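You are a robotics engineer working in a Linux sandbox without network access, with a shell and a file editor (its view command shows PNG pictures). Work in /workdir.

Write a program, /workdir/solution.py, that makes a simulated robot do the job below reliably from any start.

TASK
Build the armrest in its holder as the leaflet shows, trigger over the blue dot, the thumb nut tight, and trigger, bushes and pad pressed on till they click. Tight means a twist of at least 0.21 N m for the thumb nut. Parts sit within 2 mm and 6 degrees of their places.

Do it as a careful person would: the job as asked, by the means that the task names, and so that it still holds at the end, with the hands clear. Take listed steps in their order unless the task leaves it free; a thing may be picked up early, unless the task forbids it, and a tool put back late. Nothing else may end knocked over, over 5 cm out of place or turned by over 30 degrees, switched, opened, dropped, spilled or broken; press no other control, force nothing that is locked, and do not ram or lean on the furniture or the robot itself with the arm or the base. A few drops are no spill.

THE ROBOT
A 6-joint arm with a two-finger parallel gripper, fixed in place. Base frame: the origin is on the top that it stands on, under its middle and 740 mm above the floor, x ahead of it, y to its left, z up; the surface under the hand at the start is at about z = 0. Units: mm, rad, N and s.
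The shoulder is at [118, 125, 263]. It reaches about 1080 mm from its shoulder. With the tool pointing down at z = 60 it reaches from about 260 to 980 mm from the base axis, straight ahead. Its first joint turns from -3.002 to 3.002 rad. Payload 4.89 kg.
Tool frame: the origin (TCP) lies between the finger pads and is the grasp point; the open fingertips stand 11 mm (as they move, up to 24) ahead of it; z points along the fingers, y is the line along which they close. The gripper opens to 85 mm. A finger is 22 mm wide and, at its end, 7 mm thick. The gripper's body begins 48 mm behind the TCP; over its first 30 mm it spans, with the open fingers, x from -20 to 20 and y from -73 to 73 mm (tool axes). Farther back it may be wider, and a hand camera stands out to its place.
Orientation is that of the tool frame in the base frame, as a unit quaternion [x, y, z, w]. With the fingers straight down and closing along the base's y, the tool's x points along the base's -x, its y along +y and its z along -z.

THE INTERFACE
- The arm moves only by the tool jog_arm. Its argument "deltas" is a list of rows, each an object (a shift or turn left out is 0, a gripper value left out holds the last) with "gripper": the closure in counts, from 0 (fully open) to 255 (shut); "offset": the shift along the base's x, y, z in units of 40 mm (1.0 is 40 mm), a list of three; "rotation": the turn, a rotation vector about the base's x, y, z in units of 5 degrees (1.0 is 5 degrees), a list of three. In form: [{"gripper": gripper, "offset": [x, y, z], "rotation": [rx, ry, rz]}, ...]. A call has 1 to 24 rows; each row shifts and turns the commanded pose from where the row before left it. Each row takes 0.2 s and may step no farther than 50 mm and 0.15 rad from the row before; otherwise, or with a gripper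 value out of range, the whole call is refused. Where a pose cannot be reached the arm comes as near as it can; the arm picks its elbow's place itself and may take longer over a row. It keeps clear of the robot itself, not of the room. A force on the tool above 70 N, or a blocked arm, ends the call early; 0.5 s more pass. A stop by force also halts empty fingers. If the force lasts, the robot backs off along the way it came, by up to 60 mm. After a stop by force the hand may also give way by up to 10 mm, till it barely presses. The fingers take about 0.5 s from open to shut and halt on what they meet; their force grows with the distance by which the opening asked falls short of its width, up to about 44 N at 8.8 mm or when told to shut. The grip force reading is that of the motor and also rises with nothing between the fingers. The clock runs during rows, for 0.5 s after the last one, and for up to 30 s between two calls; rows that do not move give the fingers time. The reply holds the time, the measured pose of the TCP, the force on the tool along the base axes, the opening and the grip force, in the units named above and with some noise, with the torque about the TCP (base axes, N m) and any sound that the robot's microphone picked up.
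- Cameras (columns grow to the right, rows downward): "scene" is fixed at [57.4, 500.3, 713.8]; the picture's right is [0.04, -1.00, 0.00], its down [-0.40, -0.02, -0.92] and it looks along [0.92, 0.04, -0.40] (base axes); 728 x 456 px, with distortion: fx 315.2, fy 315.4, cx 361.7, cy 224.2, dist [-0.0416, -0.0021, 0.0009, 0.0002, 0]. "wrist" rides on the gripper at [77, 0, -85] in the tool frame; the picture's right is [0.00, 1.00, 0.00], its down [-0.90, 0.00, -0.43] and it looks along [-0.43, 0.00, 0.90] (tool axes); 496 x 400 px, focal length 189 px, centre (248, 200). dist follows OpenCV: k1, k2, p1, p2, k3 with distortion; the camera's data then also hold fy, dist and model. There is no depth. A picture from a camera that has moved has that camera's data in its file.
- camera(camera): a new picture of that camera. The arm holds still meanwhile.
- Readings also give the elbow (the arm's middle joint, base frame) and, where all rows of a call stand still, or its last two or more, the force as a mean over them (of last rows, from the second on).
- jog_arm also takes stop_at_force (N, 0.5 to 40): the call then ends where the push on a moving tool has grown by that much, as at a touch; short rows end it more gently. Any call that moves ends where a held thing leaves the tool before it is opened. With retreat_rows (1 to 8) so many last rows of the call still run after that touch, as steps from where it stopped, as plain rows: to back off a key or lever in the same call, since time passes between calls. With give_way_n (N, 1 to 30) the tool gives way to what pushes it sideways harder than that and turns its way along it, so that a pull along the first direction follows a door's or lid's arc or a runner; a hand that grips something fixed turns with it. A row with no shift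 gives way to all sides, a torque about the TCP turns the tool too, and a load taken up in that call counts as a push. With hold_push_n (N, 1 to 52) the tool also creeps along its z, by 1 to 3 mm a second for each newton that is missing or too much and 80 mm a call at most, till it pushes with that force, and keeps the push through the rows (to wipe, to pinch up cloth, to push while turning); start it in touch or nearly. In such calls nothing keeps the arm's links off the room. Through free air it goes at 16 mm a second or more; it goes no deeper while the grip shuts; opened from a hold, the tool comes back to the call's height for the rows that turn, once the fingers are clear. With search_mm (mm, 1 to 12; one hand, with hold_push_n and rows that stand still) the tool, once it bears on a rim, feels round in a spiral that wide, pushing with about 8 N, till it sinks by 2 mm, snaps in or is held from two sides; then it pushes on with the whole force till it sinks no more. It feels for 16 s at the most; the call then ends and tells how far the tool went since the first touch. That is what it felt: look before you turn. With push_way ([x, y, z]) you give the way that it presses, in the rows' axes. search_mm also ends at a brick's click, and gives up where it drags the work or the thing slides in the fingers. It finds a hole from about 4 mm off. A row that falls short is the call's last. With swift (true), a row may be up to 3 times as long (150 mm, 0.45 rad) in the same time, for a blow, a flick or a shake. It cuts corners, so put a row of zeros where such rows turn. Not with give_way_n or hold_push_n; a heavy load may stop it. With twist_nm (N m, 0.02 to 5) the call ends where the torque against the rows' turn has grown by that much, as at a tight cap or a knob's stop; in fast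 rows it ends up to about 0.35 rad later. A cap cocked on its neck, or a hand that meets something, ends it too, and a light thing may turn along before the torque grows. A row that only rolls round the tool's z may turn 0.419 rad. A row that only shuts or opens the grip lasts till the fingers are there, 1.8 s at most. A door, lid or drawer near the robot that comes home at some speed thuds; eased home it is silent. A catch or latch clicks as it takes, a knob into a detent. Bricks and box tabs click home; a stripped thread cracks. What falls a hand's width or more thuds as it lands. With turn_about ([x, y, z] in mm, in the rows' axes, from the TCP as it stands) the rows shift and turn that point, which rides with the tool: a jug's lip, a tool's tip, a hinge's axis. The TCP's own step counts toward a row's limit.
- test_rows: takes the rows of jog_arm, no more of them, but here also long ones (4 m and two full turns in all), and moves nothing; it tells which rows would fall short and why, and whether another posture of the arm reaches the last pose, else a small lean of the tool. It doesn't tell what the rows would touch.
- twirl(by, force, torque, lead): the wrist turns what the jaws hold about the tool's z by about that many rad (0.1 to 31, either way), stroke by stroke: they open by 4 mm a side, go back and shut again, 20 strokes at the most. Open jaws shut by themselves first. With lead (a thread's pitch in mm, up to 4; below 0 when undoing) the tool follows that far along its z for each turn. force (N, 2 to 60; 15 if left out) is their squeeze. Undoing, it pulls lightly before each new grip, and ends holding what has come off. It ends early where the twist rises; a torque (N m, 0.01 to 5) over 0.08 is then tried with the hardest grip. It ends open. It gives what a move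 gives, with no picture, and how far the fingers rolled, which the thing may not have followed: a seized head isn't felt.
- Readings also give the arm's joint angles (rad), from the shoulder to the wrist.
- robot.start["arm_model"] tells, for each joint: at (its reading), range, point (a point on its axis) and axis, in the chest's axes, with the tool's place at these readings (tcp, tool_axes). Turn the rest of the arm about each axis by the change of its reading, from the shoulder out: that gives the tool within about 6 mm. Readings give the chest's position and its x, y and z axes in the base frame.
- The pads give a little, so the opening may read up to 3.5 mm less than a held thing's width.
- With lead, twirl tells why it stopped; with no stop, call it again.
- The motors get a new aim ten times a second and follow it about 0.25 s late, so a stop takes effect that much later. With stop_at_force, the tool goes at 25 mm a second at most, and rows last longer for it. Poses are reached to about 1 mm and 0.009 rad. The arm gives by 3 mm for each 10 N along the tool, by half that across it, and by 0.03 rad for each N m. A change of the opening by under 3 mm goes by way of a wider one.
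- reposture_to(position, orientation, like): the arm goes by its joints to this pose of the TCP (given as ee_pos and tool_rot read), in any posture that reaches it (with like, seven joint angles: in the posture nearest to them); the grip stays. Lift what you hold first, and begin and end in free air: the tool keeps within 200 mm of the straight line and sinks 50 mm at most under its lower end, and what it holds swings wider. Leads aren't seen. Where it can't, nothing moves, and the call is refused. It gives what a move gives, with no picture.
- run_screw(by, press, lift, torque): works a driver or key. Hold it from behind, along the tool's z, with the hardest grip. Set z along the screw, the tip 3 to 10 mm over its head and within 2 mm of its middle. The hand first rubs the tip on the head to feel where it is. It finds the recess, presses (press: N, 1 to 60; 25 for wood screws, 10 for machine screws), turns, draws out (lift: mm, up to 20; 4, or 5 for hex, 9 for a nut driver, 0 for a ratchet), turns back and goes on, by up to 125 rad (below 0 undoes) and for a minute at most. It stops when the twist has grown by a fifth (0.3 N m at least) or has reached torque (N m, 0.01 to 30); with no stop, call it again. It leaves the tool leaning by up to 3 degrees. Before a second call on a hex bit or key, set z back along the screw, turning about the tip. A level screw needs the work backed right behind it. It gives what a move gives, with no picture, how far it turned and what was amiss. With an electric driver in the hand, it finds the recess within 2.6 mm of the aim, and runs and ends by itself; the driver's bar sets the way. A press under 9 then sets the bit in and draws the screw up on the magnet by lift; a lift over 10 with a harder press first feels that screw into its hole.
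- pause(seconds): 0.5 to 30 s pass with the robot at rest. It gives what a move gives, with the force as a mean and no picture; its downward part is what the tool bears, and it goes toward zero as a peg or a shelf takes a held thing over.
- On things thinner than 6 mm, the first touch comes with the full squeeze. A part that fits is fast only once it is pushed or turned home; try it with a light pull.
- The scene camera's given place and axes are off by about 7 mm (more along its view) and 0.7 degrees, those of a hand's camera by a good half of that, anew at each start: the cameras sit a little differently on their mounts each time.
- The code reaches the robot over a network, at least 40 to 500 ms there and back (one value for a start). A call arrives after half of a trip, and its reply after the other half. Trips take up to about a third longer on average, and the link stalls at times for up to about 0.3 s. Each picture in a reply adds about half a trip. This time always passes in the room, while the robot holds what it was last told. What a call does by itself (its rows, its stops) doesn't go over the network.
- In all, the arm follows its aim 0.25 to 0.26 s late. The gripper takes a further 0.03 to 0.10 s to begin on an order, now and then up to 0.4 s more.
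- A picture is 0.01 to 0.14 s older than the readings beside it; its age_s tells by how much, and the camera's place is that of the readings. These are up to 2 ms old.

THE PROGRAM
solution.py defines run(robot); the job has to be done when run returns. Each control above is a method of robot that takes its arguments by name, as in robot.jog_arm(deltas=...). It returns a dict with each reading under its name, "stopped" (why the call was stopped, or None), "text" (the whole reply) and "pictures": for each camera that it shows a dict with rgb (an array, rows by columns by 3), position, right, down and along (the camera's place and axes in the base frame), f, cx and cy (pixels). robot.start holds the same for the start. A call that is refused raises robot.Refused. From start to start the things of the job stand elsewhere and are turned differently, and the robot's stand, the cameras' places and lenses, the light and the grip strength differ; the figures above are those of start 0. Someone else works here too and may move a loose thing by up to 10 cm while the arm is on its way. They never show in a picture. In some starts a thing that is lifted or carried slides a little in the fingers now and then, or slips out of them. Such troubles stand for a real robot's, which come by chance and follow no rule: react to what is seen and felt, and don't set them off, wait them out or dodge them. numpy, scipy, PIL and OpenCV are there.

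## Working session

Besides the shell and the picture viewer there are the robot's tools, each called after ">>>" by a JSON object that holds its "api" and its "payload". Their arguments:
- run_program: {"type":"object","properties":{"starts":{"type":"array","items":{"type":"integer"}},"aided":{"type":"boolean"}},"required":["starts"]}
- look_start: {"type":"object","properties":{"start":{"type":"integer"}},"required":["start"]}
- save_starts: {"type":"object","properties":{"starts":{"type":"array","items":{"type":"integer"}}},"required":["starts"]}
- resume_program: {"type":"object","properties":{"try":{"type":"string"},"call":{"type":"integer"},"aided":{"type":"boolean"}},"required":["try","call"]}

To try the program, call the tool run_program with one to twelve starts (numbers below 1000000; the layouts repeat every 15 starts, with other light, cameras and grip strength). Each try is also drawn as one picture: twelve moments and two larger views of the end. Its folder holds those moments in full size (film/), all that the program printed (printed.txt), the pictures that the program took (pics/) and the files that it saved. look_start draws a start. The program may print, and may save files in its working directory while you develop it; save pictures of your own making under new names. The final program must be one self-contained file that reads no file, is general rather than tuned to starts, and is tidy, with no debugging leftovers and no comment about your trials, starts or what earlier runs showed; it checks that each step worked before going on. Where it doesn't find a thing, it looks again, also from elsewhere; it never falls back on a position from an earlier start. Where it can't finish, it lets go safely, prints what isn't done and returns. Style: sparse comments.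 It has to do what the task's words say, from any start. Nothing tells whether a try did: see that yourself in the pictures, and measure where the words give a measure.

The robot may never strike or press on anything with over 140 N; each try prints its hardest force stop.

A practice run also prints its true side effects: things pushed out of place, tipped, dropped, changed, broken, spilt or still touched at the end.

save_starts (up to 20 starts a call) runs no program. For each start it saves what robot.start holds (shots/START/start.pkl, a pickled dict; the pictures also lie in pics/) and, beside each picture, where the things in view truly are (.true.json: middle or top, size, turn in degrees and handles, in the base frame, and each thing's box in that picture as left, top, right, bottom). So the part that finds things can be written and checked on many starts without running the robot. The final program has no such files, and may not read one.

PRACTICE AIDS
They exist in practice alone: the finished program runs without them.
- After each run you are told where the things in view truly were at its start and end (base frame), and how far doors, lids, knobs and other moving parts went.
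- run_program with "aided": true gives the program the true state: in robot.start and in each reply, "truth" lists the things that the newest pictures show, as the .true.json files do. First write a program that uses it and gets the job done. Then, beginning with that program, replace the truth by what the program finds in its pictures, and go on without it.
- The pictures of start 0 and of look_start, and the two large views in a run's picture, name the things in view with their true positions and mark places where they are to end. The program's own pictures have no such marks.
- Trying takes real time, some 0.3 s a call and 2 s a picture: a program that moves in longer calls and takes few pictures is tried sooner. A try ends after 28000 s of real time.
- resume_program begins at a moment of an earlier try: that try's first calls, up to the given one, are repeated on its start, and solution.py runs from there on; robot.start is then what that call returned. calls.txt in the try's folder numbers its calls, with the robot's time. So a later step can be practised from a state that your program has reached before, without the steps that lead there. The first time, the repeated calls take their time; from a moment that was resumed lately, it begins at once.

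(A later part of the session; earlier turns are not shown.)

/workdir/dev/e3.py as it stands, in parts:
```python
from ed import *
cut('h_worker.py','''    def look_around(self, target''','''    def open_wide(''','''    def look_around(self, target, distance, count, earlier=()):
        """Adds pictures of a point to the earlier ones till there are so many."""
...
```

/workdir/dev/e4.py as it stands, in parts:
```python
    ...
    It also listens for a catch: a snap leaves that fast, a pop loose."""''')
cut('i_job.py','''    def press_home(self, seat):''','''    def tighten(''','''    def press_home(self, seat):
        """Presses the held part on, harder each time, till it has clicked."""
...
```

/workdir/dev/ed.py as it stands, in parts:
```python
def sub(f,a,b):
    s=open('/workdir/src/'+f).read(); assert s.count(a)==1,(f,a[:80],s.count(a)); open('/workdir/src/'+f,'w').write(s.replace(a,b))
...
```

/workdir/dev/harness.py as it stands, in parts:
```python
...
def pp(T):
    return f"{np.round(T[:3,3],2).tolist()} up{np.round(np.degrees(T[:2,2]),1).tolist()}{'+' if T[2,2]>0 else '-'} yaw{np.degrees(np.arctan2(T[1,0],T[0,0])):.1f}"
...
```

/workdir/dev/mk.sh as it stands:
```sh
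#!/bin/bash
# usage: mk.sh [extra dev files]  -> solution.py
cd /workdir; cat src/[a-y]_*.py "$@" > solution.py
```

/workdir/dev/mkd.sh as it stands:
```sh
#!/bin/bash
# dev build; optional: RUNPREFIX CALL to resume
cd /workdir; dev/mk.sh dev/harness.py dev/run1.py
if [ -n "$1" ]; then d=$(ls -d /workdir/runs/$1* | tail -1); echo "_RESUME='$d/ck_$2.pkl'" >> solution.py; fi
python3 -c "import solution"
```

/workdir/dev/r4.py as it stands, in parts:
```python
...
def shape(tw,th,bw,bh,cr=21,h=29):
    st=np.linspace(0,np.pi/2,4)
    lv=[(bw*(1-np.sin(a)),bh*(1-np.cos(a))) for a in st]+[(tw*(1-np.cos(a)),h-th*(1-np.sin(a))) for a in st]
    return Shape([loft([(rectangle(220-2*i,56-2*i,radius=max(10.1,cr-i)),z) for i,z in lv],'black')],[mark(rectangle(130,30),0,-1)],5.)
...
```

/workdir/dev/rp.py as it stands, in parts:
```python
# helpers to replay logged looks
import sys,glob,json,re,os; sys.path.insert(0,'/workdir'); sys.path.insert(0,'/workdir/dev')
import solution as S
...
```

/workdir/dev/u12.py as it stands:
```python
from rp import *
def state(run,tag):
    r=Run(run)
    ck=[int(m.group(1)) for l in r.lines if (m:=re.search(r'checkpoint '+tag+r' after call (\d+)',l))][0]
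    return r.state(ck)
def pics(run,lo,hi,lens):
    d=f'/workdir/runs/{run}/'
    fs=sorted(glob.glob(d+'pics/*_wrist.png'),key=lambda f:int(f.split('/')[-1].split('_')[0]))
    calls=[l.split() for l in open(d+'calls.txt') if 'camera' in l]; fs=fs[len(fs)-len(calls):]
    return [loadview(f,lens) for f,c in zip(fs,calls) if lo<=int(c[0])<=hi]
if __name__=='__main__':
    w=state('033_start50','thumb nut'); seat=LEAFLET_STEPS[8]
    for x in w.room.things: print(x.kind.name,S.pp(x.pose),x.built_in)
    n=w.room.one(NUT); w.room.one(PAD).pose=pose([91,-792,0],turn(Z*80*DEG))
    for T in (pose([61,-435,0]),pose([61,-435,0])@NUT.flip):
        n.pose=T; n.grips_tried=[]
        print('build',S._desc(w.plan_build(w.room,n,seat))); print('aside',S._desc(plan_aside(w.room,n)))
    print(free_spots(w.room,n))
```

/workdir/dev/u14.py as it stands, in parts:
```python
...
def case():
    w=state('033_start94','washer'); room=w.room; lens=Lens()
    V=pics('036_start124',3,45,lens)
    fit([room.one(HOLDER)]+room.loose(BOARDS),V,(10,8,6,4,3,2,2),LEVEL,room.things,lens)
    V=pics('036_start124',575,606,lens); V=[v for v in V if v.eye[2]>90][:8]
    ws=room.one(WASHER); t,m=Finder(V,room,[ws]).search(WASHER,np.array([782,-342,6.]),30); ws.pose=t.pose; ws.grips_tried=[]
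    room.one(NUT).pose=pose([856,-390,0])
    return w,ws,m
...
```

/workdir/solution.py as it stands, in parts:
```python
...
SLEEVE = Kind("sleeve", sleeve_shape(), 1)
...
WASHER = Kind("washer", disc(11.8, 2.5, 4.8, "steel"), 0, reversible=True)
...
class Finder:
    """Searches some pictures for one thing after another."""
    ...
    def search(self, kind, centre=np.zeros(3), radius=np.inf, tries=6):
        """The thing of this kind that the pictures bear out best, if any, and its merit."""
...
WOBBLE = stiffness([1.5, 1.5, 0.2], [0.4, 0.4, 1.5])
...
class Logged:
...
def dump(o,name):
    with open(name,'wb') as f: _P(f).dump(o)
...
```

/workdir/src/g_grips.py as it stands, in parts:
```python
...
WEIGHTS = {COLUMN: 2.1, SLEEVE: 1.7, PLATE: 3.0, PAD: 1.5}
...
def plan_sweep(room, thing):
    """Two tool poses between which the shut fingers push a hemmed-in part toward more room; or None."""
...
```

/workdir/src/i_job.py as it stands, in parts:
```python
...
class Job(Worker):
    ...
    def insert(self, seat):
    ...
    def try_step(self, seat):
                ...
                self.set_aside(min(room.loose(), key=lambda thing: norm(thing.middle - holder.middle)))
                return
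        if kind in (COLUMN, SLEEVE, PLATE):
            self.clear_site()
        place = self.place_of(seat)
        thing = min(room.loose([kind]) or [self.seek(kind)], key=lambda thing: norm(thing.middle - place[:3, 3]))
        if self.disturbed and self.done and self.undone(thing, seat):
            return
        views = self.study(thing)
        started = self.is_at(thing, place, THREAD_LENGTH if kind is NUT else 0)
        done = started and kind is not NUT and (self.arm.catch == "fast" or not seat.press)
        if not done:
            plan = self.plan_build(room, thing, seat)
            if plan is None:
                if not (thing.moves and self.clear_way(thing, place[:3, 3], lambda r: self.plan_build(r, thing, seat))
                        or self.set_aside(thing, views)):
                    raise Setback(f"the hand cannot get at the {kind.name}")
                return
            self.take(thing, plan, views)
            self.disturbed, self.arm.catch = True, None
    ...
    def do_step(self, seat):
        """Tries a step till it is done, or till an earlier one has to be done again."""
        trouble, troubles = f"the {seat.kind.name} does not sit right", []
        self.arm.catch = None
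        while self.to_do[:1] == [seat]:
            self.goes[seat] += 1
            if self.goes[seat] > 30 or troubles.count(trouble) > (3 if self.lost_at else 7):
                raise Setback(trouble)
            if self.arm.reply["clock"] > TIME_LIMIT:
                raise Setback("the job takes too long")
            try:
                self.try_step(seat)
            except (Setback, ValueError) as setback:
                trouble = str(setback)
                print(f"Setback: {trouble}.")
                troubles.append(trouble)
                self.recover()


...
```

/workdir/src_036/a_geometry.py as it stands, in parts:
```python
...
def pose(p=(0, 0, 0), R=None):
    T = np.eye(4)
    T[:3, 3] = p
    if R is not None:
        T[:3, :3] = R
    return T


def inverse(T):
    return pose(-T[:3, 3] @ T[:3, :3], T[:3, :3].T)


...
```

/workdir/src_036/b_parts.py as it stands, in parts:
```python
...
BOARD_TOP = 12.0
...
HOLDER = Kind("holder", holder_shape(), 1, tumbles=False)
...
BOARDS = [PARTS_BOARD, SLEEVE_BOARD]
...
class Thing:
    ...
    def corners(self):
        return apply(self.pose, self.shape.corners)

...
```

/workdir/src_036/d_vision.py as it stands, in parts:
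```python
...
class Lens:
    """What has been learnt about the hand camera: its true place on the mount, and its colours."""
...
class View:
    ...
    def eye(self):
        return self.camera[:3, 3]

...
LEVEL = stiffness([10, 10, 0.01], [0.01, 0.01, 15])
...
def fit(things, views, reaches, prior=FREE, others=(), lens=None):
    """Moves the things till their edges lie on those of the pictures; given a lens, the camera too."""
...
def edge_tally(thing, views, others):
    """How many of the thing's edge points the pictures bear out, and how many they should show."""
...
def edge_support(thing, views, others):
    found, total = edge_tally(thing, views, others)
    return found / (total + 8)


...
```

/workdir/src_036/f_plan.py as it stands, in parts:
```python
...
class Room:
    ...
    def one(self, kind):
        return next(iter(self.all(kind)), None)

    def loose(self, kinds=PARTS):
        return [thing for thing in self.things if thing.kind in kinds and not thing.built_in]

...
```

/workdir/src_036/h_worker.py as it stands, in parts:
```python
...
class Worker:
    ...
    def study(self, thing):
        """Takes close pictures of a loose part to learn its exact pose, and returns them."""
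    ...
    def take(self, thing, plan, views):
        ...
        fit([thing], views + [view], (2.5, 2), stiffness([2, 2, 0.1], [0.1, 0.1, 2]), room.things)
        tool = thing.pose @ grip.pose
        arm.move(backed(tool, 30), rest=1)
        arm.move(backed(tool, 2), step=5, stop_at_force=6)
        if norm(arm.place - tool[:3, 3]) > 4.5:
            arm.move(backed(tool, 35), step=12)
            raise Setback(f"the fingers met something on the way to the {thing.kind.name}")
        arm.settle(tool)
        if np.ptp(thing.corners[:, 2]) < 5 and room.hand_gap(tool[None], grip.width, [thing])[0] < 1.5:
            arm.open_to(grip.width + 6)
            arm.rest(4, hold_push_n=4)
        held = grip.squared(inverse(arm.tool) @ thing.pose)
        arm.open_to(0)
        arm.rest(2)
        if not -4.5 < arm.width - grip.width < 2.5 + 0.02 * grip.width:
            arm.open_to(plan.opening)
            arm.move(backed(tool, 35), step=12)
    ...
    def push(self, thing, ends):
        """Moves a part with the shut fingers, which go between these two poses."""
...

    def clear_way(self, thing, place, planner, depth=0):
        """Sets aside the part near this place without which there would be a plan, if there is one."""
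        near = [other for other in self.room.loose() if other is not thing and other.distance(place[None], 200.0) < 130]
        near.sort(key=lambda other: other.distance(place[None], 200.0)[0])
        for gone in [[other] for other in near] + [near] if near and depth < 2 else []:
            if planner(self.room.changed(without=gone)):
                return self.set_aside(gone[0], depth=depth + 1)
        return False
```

```bash
cd /workdir/dev; python3 - <<'E'
import sys; sys.path.insert(0,'/workdir/dev')
from ed import *
sub('h_worker.py','''        if np.ptp(thing.corners[:, 2]) < 5 and room.hand_gap''','''        if thing.shape.high[2] < 5 and room.hand_gap''')
sub('h_worker.py','''    def clear_way(self, thing, place, planner, depth=0):''','''    def nudge(self, thing):
        """Pushes a small part elsewhere if the fingers have failed on it several times where it lies."""
        awkward = len(thing.grips_tried) > 2 and thing.kind not in WEIGHTS and thing.corners[:, 2].min() < BOARD_TOP + 1
        return awkward and self.push(thing, plan_sweep(self.room, thing))

    def clear_way(self, thing, place, planner, depth=0):''')
sub('i_job.py','''        views = self.study(thing)
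        started =''','''        views = self.study(thing)
        if self.nudge(thing):
            return
        started =''')
sub('i_job.py','''(3 if self.lost_at else 7)''','''(3 if self.lost_at else 11)''')
E
./mkd.sh; awk 'length>120' ../src/*.py; cat harness.py | head -80; sed -n 20,60p rp.py; ls ../runs/034_start115/ck*; grep -l "ck_283" *.py
```

```text
# ======== dev harness
import pickle as _pk, time as _tm, os as _os, re as _re, traceback as _tb, io as _io
_KINDS={k.name:k for k in PARTS+[HOLDER,PARTS_BOARD,SLEEVE_BOARD,LEAFLET,TIN,CARTON,STAND]}
_LOG=[None]
def log(*a):
    if _LOG[0] is None: _LOG[0]=open('log.txt','a')
    with np.printoptions(precision=2,suppress=True,linewidth=200): print(*a,file=_LOG[0],flush=True)
_CAP=2700
class TimeUp(BaseException): pass
class Logged:
    def __init__(s,robot,n=0):
        s._r=robot; s.start=robot.start; s.Refused=robot.Refused; s.n=n; s.truth=robot.start.get('truth')
    def __getattr__(s,name):
        f=getattr(s._r,name)
        def call(**k):
            o=f(**k); s.n+=1
            if (o.get('clock') or 0)>_CAP: raise TimeUp()
            if o.get('truth'): s.truth=o['truth']
            if name=='camera': log(f'#{s.n} camera',k['camera']); return o
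            d=k.get('deltas'); a={x:(np.round(v,2).tolist() if not isinstance(v,str) else v) for x,v in k.items() if x!='deltas'}
            ds='' if d is None else f"{len(d)}r d={np.round(40*np.sum([r.get('offset',[0,0,0]) for r in d],0),1).tolist()} g{d[-1].get('gripper')}"
            extra=' | '.join(l for l in o['text'].split('\n') if l.strip() and l!=o.get('stopped') and not _re.match(r'\s*(clock|joints allow|stopped in|ee_pos|tool_rot|ft_force|torque|width|grasp_force|joint angles|elbow|chest|truth)',l))
            log(f"#{s.n} {name if name!='jog_arm' else ''} {ds} {a or ''} -> t{o.get('clock')} p{o.get('ee_pos')} F{o.get('ft_force')} w{o.get('width')} gf{o.get('grasp_force')} {'STOP '+str(o['stopped'])[:70] if o.get('stopped') else ''} | {extra[:400]}")
            return o
        return call
class _P(_pk.Pickler):
    def persistent_id(s,o):
        if isinstance(o,Kind): return 'K'+o.name
        if isinstance(o,Shape):
            for k in _KINDS.values():
                if k.shape is o: return 'S'+k.name
        if isinstance(o,Logged): return 'R'
    def reducer_override(s,o):
        if type(o).__name__ in globals() and type(o) is globals()[type(o).__name__] and hasattr(o,'__dict__') and not isinstance(o,type) and type(o).__module__==Thing.__module__:
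            return (dict,([('__cls__',type(o).__name__)],),None,None,iter(o.__dict__.items()))
        return NotImplemented
def _revive(o,memo):
    if id(o) in memo: return memo[id(o)]
    if isinstance(o,dict) and '__cls__' in o:
        r=object.__new__(globals()[o['__cls__']]); memo[id(o)]=r
        for k,v in o.items():
            if k!='__cls__': setattr(r,k,_revive(v,memo))
        if isinstance(r,Thing): r.grips_tried=[]
        return r
    if isinstance(o,list):
        r=[]; memo[id(o)]=r; r+=[_revive(v,memo) for v in o]; return r
    if isinstance(o,tuple): return tuple(_revive(v,memo) for v in o)
    if isinstance(o,dict): return {k:_revive(v,memo) for k,v in o.items()}
    return o
def dump(o,name):
    with open(name,'wb') as f: _P(f).dump(o)
def undump(name,robot=None):
    class U(_pk.Unpickler):
        def persistent_load(s,i): return robot if i=='R' else _KINDS[i[1:]] if i[0]=='K' else _KINDS[i[1:]].shape
    raw=U(open(name,'rb')).load()
    return _revive(raw,{})
def checkpoint(w,tag):
    n=w.arm.robot.n; r=w.arm.reply; w.arm.reply={k:v for k,v in r.items() if k!='pictures'}
    dump(w,f'ck_{n}.pkl'); log(f'==== checkpoint {tag} after call {n}  cpu {_tm.process_time():.0f}')
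def restore(path,robot):
    n=int(_re.search(r'ck_(\d+)',path).group(1)); L=Logged(robot,n); w=undump(path,L)
    if 'ee_pos' in robot.start: w.arm.note(robot.start)
    return w
def pp(T):
    return f"{np.round(T[:3,3],2).tolist()} up{np.round(np.degrees(T[:2,2]),1).tolist()}{'+' if T[2,2]>0 else '-'} yaw{np.degrees(np.arctan2(T[1,0],T[0,0])):.1f}"
def overlay(things,views,name,others=(),scale=3,half=70):
    ims=[]
    for v in views:
        c=v.project(things[0].middle); r=int(max(half/2,things[0].shape.radius*v.f/norm(v.eye-things[0].middle)*1.2+8)); sc=400/(2*r)
        M=np.array([[sc,0,200-sc*c[0]],[0,sc,200-sc*c[1]]]); im=cv2.warpAffine(v.rgb,M,(400,400),flags=cv2.INTER_CUBIC)
        for t in things:
            _,P=edge_points(t,v,others)
            for p in (v.project(P) if len(P) else []): cv2.circle(im,tuple(np.round((p*sc+M[:,2])*8).astype(int)),6,(255,0,0) if t is things[0] else (255,255,0),-1,cv2.LINE_AA,3)
        ims.append(im)
    cv2.imwrite(name+'.png',np.hstack(ims)[...,::-1])
        s.cks=sorted(int(re.search(r'ck_(\d+)',f).group(1)) for f in glob.glob(s.d+'ck_*.pkl'))
    def state(s,call=0):
        c=[k for k in s.cks if k<=call] or s.cks[:1]
        return undump(s.d+f'ck_{c[-1]}.pkl')
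    def views_before(s,line,n,lens):
        idx=[k for k,c in enumerate(s.cams) if c[0]<line][-n:]
        return [loadview(s.files[k],lens,s.cams[k][2]) for k in idx]
    def events(s,pat):
        call=0
        for i,l in enumerate(s.lines):
            m=re.match(r'#(\d+)',l)
            if m: call=int(m.group(1))
            if re.search(pat,l): yield i,call,l
def parse_pose(l):
    m=re.search(r'(\[[^\]]*\]) up(\[[^\]]*\])([+-]) yaw([-\d.]+)',l)
    p=eval(m.group(1)); u=np.radians(eval(m.group(2))); z=np.r_[u,(1 if m.group(3)=='+' else -1)*np.sqrt(max(0,1-u@u))]
    a=np.radians(float(m.group(4))); h=np.array([np.cos(a),np.sin(a),0])
    x=unit(h-Z*(h@z)/z[2]) if abs(z[2])>1e-3 else h
    return pose(p,np.column_stack([x,np.cross(z,x),z]))
../runs/034_start115/ck_283.pkl
u11.py
```

```bash
cd /workdir/dev; cat u11.py; cat > u16.py <<'E'
from u12 import *
w=state('033_start94','washer'); room=w.room; lens=Lens()
H0=room.one(HOLDER).pose.copy()
V=pics('036_start124',3,45,lens)
for t in room.things: print(t.kind.name,S.pp(t.pose),t.built_in)
fit([room.one(HOLDER)]+room.loose(BOARDS),V,(10,8,6,4,3,2,2),LEVEL,room.things,lens)
print('holder',S.pp(H0),S.pp(room.one(HOLDER).pose))
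D=room.one(HOLDER).pose@inverse(H0)
for t in room.things:
    if t.built_in: t.pose=D@t.pose
print(w.arm.offset, w.to_do, w.__dict__.keys())
V2=pics('036_start124',480,606,lens); V2=[v for v in V2 if v.eye[2]>90]
for t in room.things: print(t.kind.name,round(edge_support(t,V2,room.things),2), edge_tally(t,V2,room.things))
E
python3 u16.py; grep -n camera ../runs/036_start124/calls.txt | sed -n 1,30p | tr '\n' ' '
```

```text
from u9 import *
w=state(); lens=Lens(); d='/workdir/runs/034_start115/pics/'
fs=sorted(glob.glob(d+'*_wrist.png'))[1:20]
V=[loadview(f,lens) for f in fs]
fit([w.room.one(HOLDER)]+w.room.loose(BOARDS),V,(10,8,6,4,3,2,2),LEVEL,w.room.things,lens)
print(lens.correction[:3,3])
V=[loadview(d+f'{n}_wrist.png',lens) for n in (318,320,324,326,377,379,381,374,297,299,302)]
sl=w.room.one(SLEEVE); b=sl.pose; fit([sl],V,(4,3,2),WOBBLE,w.room.things)
for x in w.room.things:
    if x.built_in and x is not sl: x.pose=sl.pose@inverse(b)@x.pose
ps=w.room.all(PLUNGER); t,m=Finder(V,w.room,ps).search(PLUNGER,np.array([689,37,6.]),30)
ps[0].pose=t.pose; ps[0].moves=0; ps[1].pose=pose([452,364,0]); w.lens=lens; w.arm.offsets=[]
for x in w.room.things: print(x.kind.name,x.middle.round(),x.built_in)
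w.arm.counts=0; w.arm.robot=S.Logged.__new__(S.Logged); w.robot=w.arm.robot
S.dump(w,'/workdir/runs/034_start115/ck_283.pkl')
parts board [544.17, -190.99, 0.0] up[-0.0, 0.0]+ yaw139.1 False
sleeve board [962.92, -571.34, 0.0] up[0.0, 0.0]+ yaw142.5 False
leaflet [431.26, -586.74, 0.0] up[0.0, 0.0]+ yaw133.5 False
carton [792.63, -977.36, -0.0] up[0.0, 0.0]+ yaw139.1 False
grease tin [169.37, -353.81, 0.0] up[0.0, 0.0]+ yaw40.0 False
arm pad [579.63, 130.74, -0.11] up[0.7, 0.9]+ yaw-40.1 False
sleeve [758.23, -388.47, 56.99] up[-0.3, 0.1]+ yaw-45.4 True
holder [757.43, -388.65, -0.0] up[-0.0, 0.0]+ yaw-45.0 False
swivel plate [757.73, -389.05, 148.42] up[0.4, 0.6]+ yaw-45.2 True
column [758.91, -389.23, 8.41] up[-0.5, 0.2]+ yaw-45.1 True
glide ring [757.88, -388.86, 144.38] up[0.2, 0.8]+ yaw-45.8 True
pad bush [548.32, -171.07, 11.8] up[0.0, 0.0]+ yaw32.2 False
pad bush [557.39, -511.02, -0.2] up[0.0, 0.0]+ yaw10.0 False
thumb nut [856.09, -390.22, 0.02] up[0.1, 2.6]+ yaw35.9 False
trigger [814.14, -445.0, 110.23] up[0.0, -0.3]+ yaw-46.2 True
ball plunger [777.58, -408.34, 135.06] up[-0.7, 0.3]+ yaw-45.5 True
washer [615.09, -246.02, 24.62] up[-0.9, -1.0]+ yaw69.8 False
ball plunger [737.96, -368.9, 134.95] up[-0.7, 0.3]+ yaw-45.7 True
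holder [757.43, -388.65, -0.0] up[-0.0, 0.0]+ yaw-45.0 [756.39, -388.96, -0.01] up[-0.0, 0.0]+ yaw-44.9
[ 0.44031699  0.56231257 -0.07625847] [7, 8, 9, 10, 11] dict_keys(['robot', 'arm', 'room', 'lens', 'load', 'plan', 'gripped', 'lost_at', 'touched', 'to_do', 'done', 'goes', 'dot_seen', 'disturbed'])
parts board 0.67 (np.float64(2483.6239550184064), np.float64(3712.904568501098))
sleeve board 0.75 (np.float64(2348.011610491394), np.float64(3136.27944015444))
leaflet 0.43 (np.float64(158.1105393479289), np.float64(364.0))
carton 0.69 (np.float64(328.8534456527403), np.float64(468.72549019607845))
grease tin 0.68 (np.float64(283.11726703541575), np.float64(409.21584856228185))
arm pad 0.04 (np.float64(2.640304621387135), np.float64(53.77724952078969))
sleeve 0.34 (np.float64(936.196127891379), np.float64(2754.538296529717))
holder 0.57 (np.float64(4273.03509521), np.float64(7487.501453120275))
swivel plate 0.43 (np.float64(277.8490135314953), np.float64(633.4243229892244))
column 0.53 (np.float64(156.6597289373176), np.float64(286.0))
glide ring 0.0 (0.0, 0.0)
pad bush 0.68 (np.float64(551.9533783354086), np.float64(801.0428966748032))
pad bush 0.47 (np.float64(697.7799918701209), np.float64(1483.7659396382737))
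thumb nut 0.55 (np.float64(1431.6595456728564), np.float64(2600.6514205415306))
trigger 0.57 (np.float64(185.70613160459936), np.float64(319.9454401867899))
ball plunger 0.0 (0.0, 0.0)
washer 0.23 (np.float64(193.4419768264961), np.float64(847.286709135483))
ball plunger 0.0 (0.0, 0.0)
3:3 2.7 s camera 5:5 4.9 s camera 7:7 8.8 s camera 9:9 12.1 s camera 11:11 17.3 s camera 13:13 21.8 s camera 15:15 24.6 s camera 17:17 27.0 s camera 19:19 30.8 s camera 21:21 33.2 s camera 23:23 36.2 s camera 25:25 40.9 s camera 27:27 45.1 s camera 29:29 50.6 s camera 31:31 55.4 s camera 33:33 87.1 s camera 35:35 92.7 s camera 37:37 95.1 s camera 40:40 104.5 s camera 42:42 107.1 s camera 44:44 110.7 s camera 46:46 116.6 s camera 49:49 124.0 s camera 51:51 134.7 s camera 53:53 140.0 s camera 55:55 145.5 s camera 57:57 148.3 s camera 67:67 174.2 s camera 69:69 179.4 s camera 71:71 183.3 s camera 
```

```bash
cd /workdir/dev; cat >> u16.py <<'E'
sl=room.one(SLEEVE); b=sl.pose; fit([sl],V2,(4,3,2),WOBBLE,room.things)
for x in room.things:
    if x.built_in and x is not sl: x.pose=sl.pose@inverse(b)@x.pose
V3=pics('036_start124',575,606,lens); V3=[v for v in V3 if v.eye[2]>90][:8]
ws=room.one(WASHER); t,m=Finder(V3,room,[ws]).search(WASHER,np.array([782,-342,6.]),30); ws.pose=t.pose; ws.moves=0
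print(S.pp(sl.pose),S.pp(ws.pose),m)
w.lens=lens; w.arm.offsets=[]; w.to_do=[7]
w.arm.counts=0; w.arm.robot=S.Logged.__new__(S.Logged); w.robot=w.arm.robot
S.dump(w,'/workdir/runs/036_start124/ck_583.pkl')
E
python3 u16.py | tail -1; ./mkd.sh 036_start124 583; tail -2 ../solution.py
```

```text
[756.21, -389.52, 56.98] up[-0.1, -0.0]+ yaw-45.0 [777.85, -340.78, 4.61] up[16.7, 15.0]+ yaw40.1 0.9017833227028893
    print('cpu',round(_tm.process_time()))
_RESUME='/workdir/runs/036_start124/ck_583.pkl'
```

>>> {"api": "resume_program", "payload": {"try": "036_start124", "call": 583}}

```text
start 124: the program ran to its end; ended at 2122 s after 237 calls; force stops 0; side effects: none; picture: runs/037_start124/film.png
truly, at the start (base frame, mm): armrest column middle [821.0, -634.0, 60.0], turned -104.0 degrees; armrest sleeve middle [681.0, -458.0, 56.0], turned -2.0 degrees; ball plunger middle [361.0, -244.0, 8.0], turned 72.0 degrees; glide ring middle [528.0, -72.0, 26.0], turned 139.0 degrees; swivel plate middle [648.0, -77.0, 15.0], turned -61.0 degrees; steel washer middle [615.0, -247.0, 25.0], turned 139.0 degrees; height trigger middle [464.0, -184.0, 34.0], turned -172.0 degrees; thumb nut middle [856.0, -390.0, 6.0], turned 85.0 degrees; pad bush middle [557.0, -511.0, 8.0], turned 120.0 degrees; pad bush middle [548.0, -171.0, 20.0], turned 129.0 degrees; soft arm pad middle [1012.0, -412.0, 23.0], turned 69.0 degrees; leaflet middle [430.0, -588.0, 133.0], turned 133.0 degrees; grease tin middle [170.0, -353.0, 36.0], turned 135.0 degrees
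truly, at the end (base frame, mm): armrest column middle [757.0, -388.0, 68.0], turned -45.0 degrees; armrest sleeve middle [773.0, -405.0, 113.0], turned 135.0 degrees; swivel plate middle [757.0, -388.0, 157.0], turned -46.0 degrees; steel washer middle [783.0, -333.0, 11.0], turned 47.0 degrees; height trigger middle [813.0, -445.0, 132.0], turned 135.0 degrees; thumb nut middle [856.0, -390.0, 6.0], turned 85.0 degrees; pad bush middle [557.0, -511.0, 8.0], turned 120.0 degrees; pad bush middle [548.0, -171.0, 20.0], turned 129.0 degrees; soft arm pad middle [907.0, -196.0, 15.0], turned 140.0 degrees; small parts board middle [543.0, -191.0, 15.0], turned 139.0 degrees; leaflet middle [430.0, -588.0, 133.0], turned 133.0 degrees
Setback: the fingers missed the washer.
Setback: the fingers missed the washer.
Setback: the washer is not where it was.
Setback: the fingers missed the washer.
Setback: the washer is not where it was.
Setback: the washer is not where it was.
Setback: the washer is not where it was.
Stopped: the washer is not where it was. Not built in: washer
cpu 565
```

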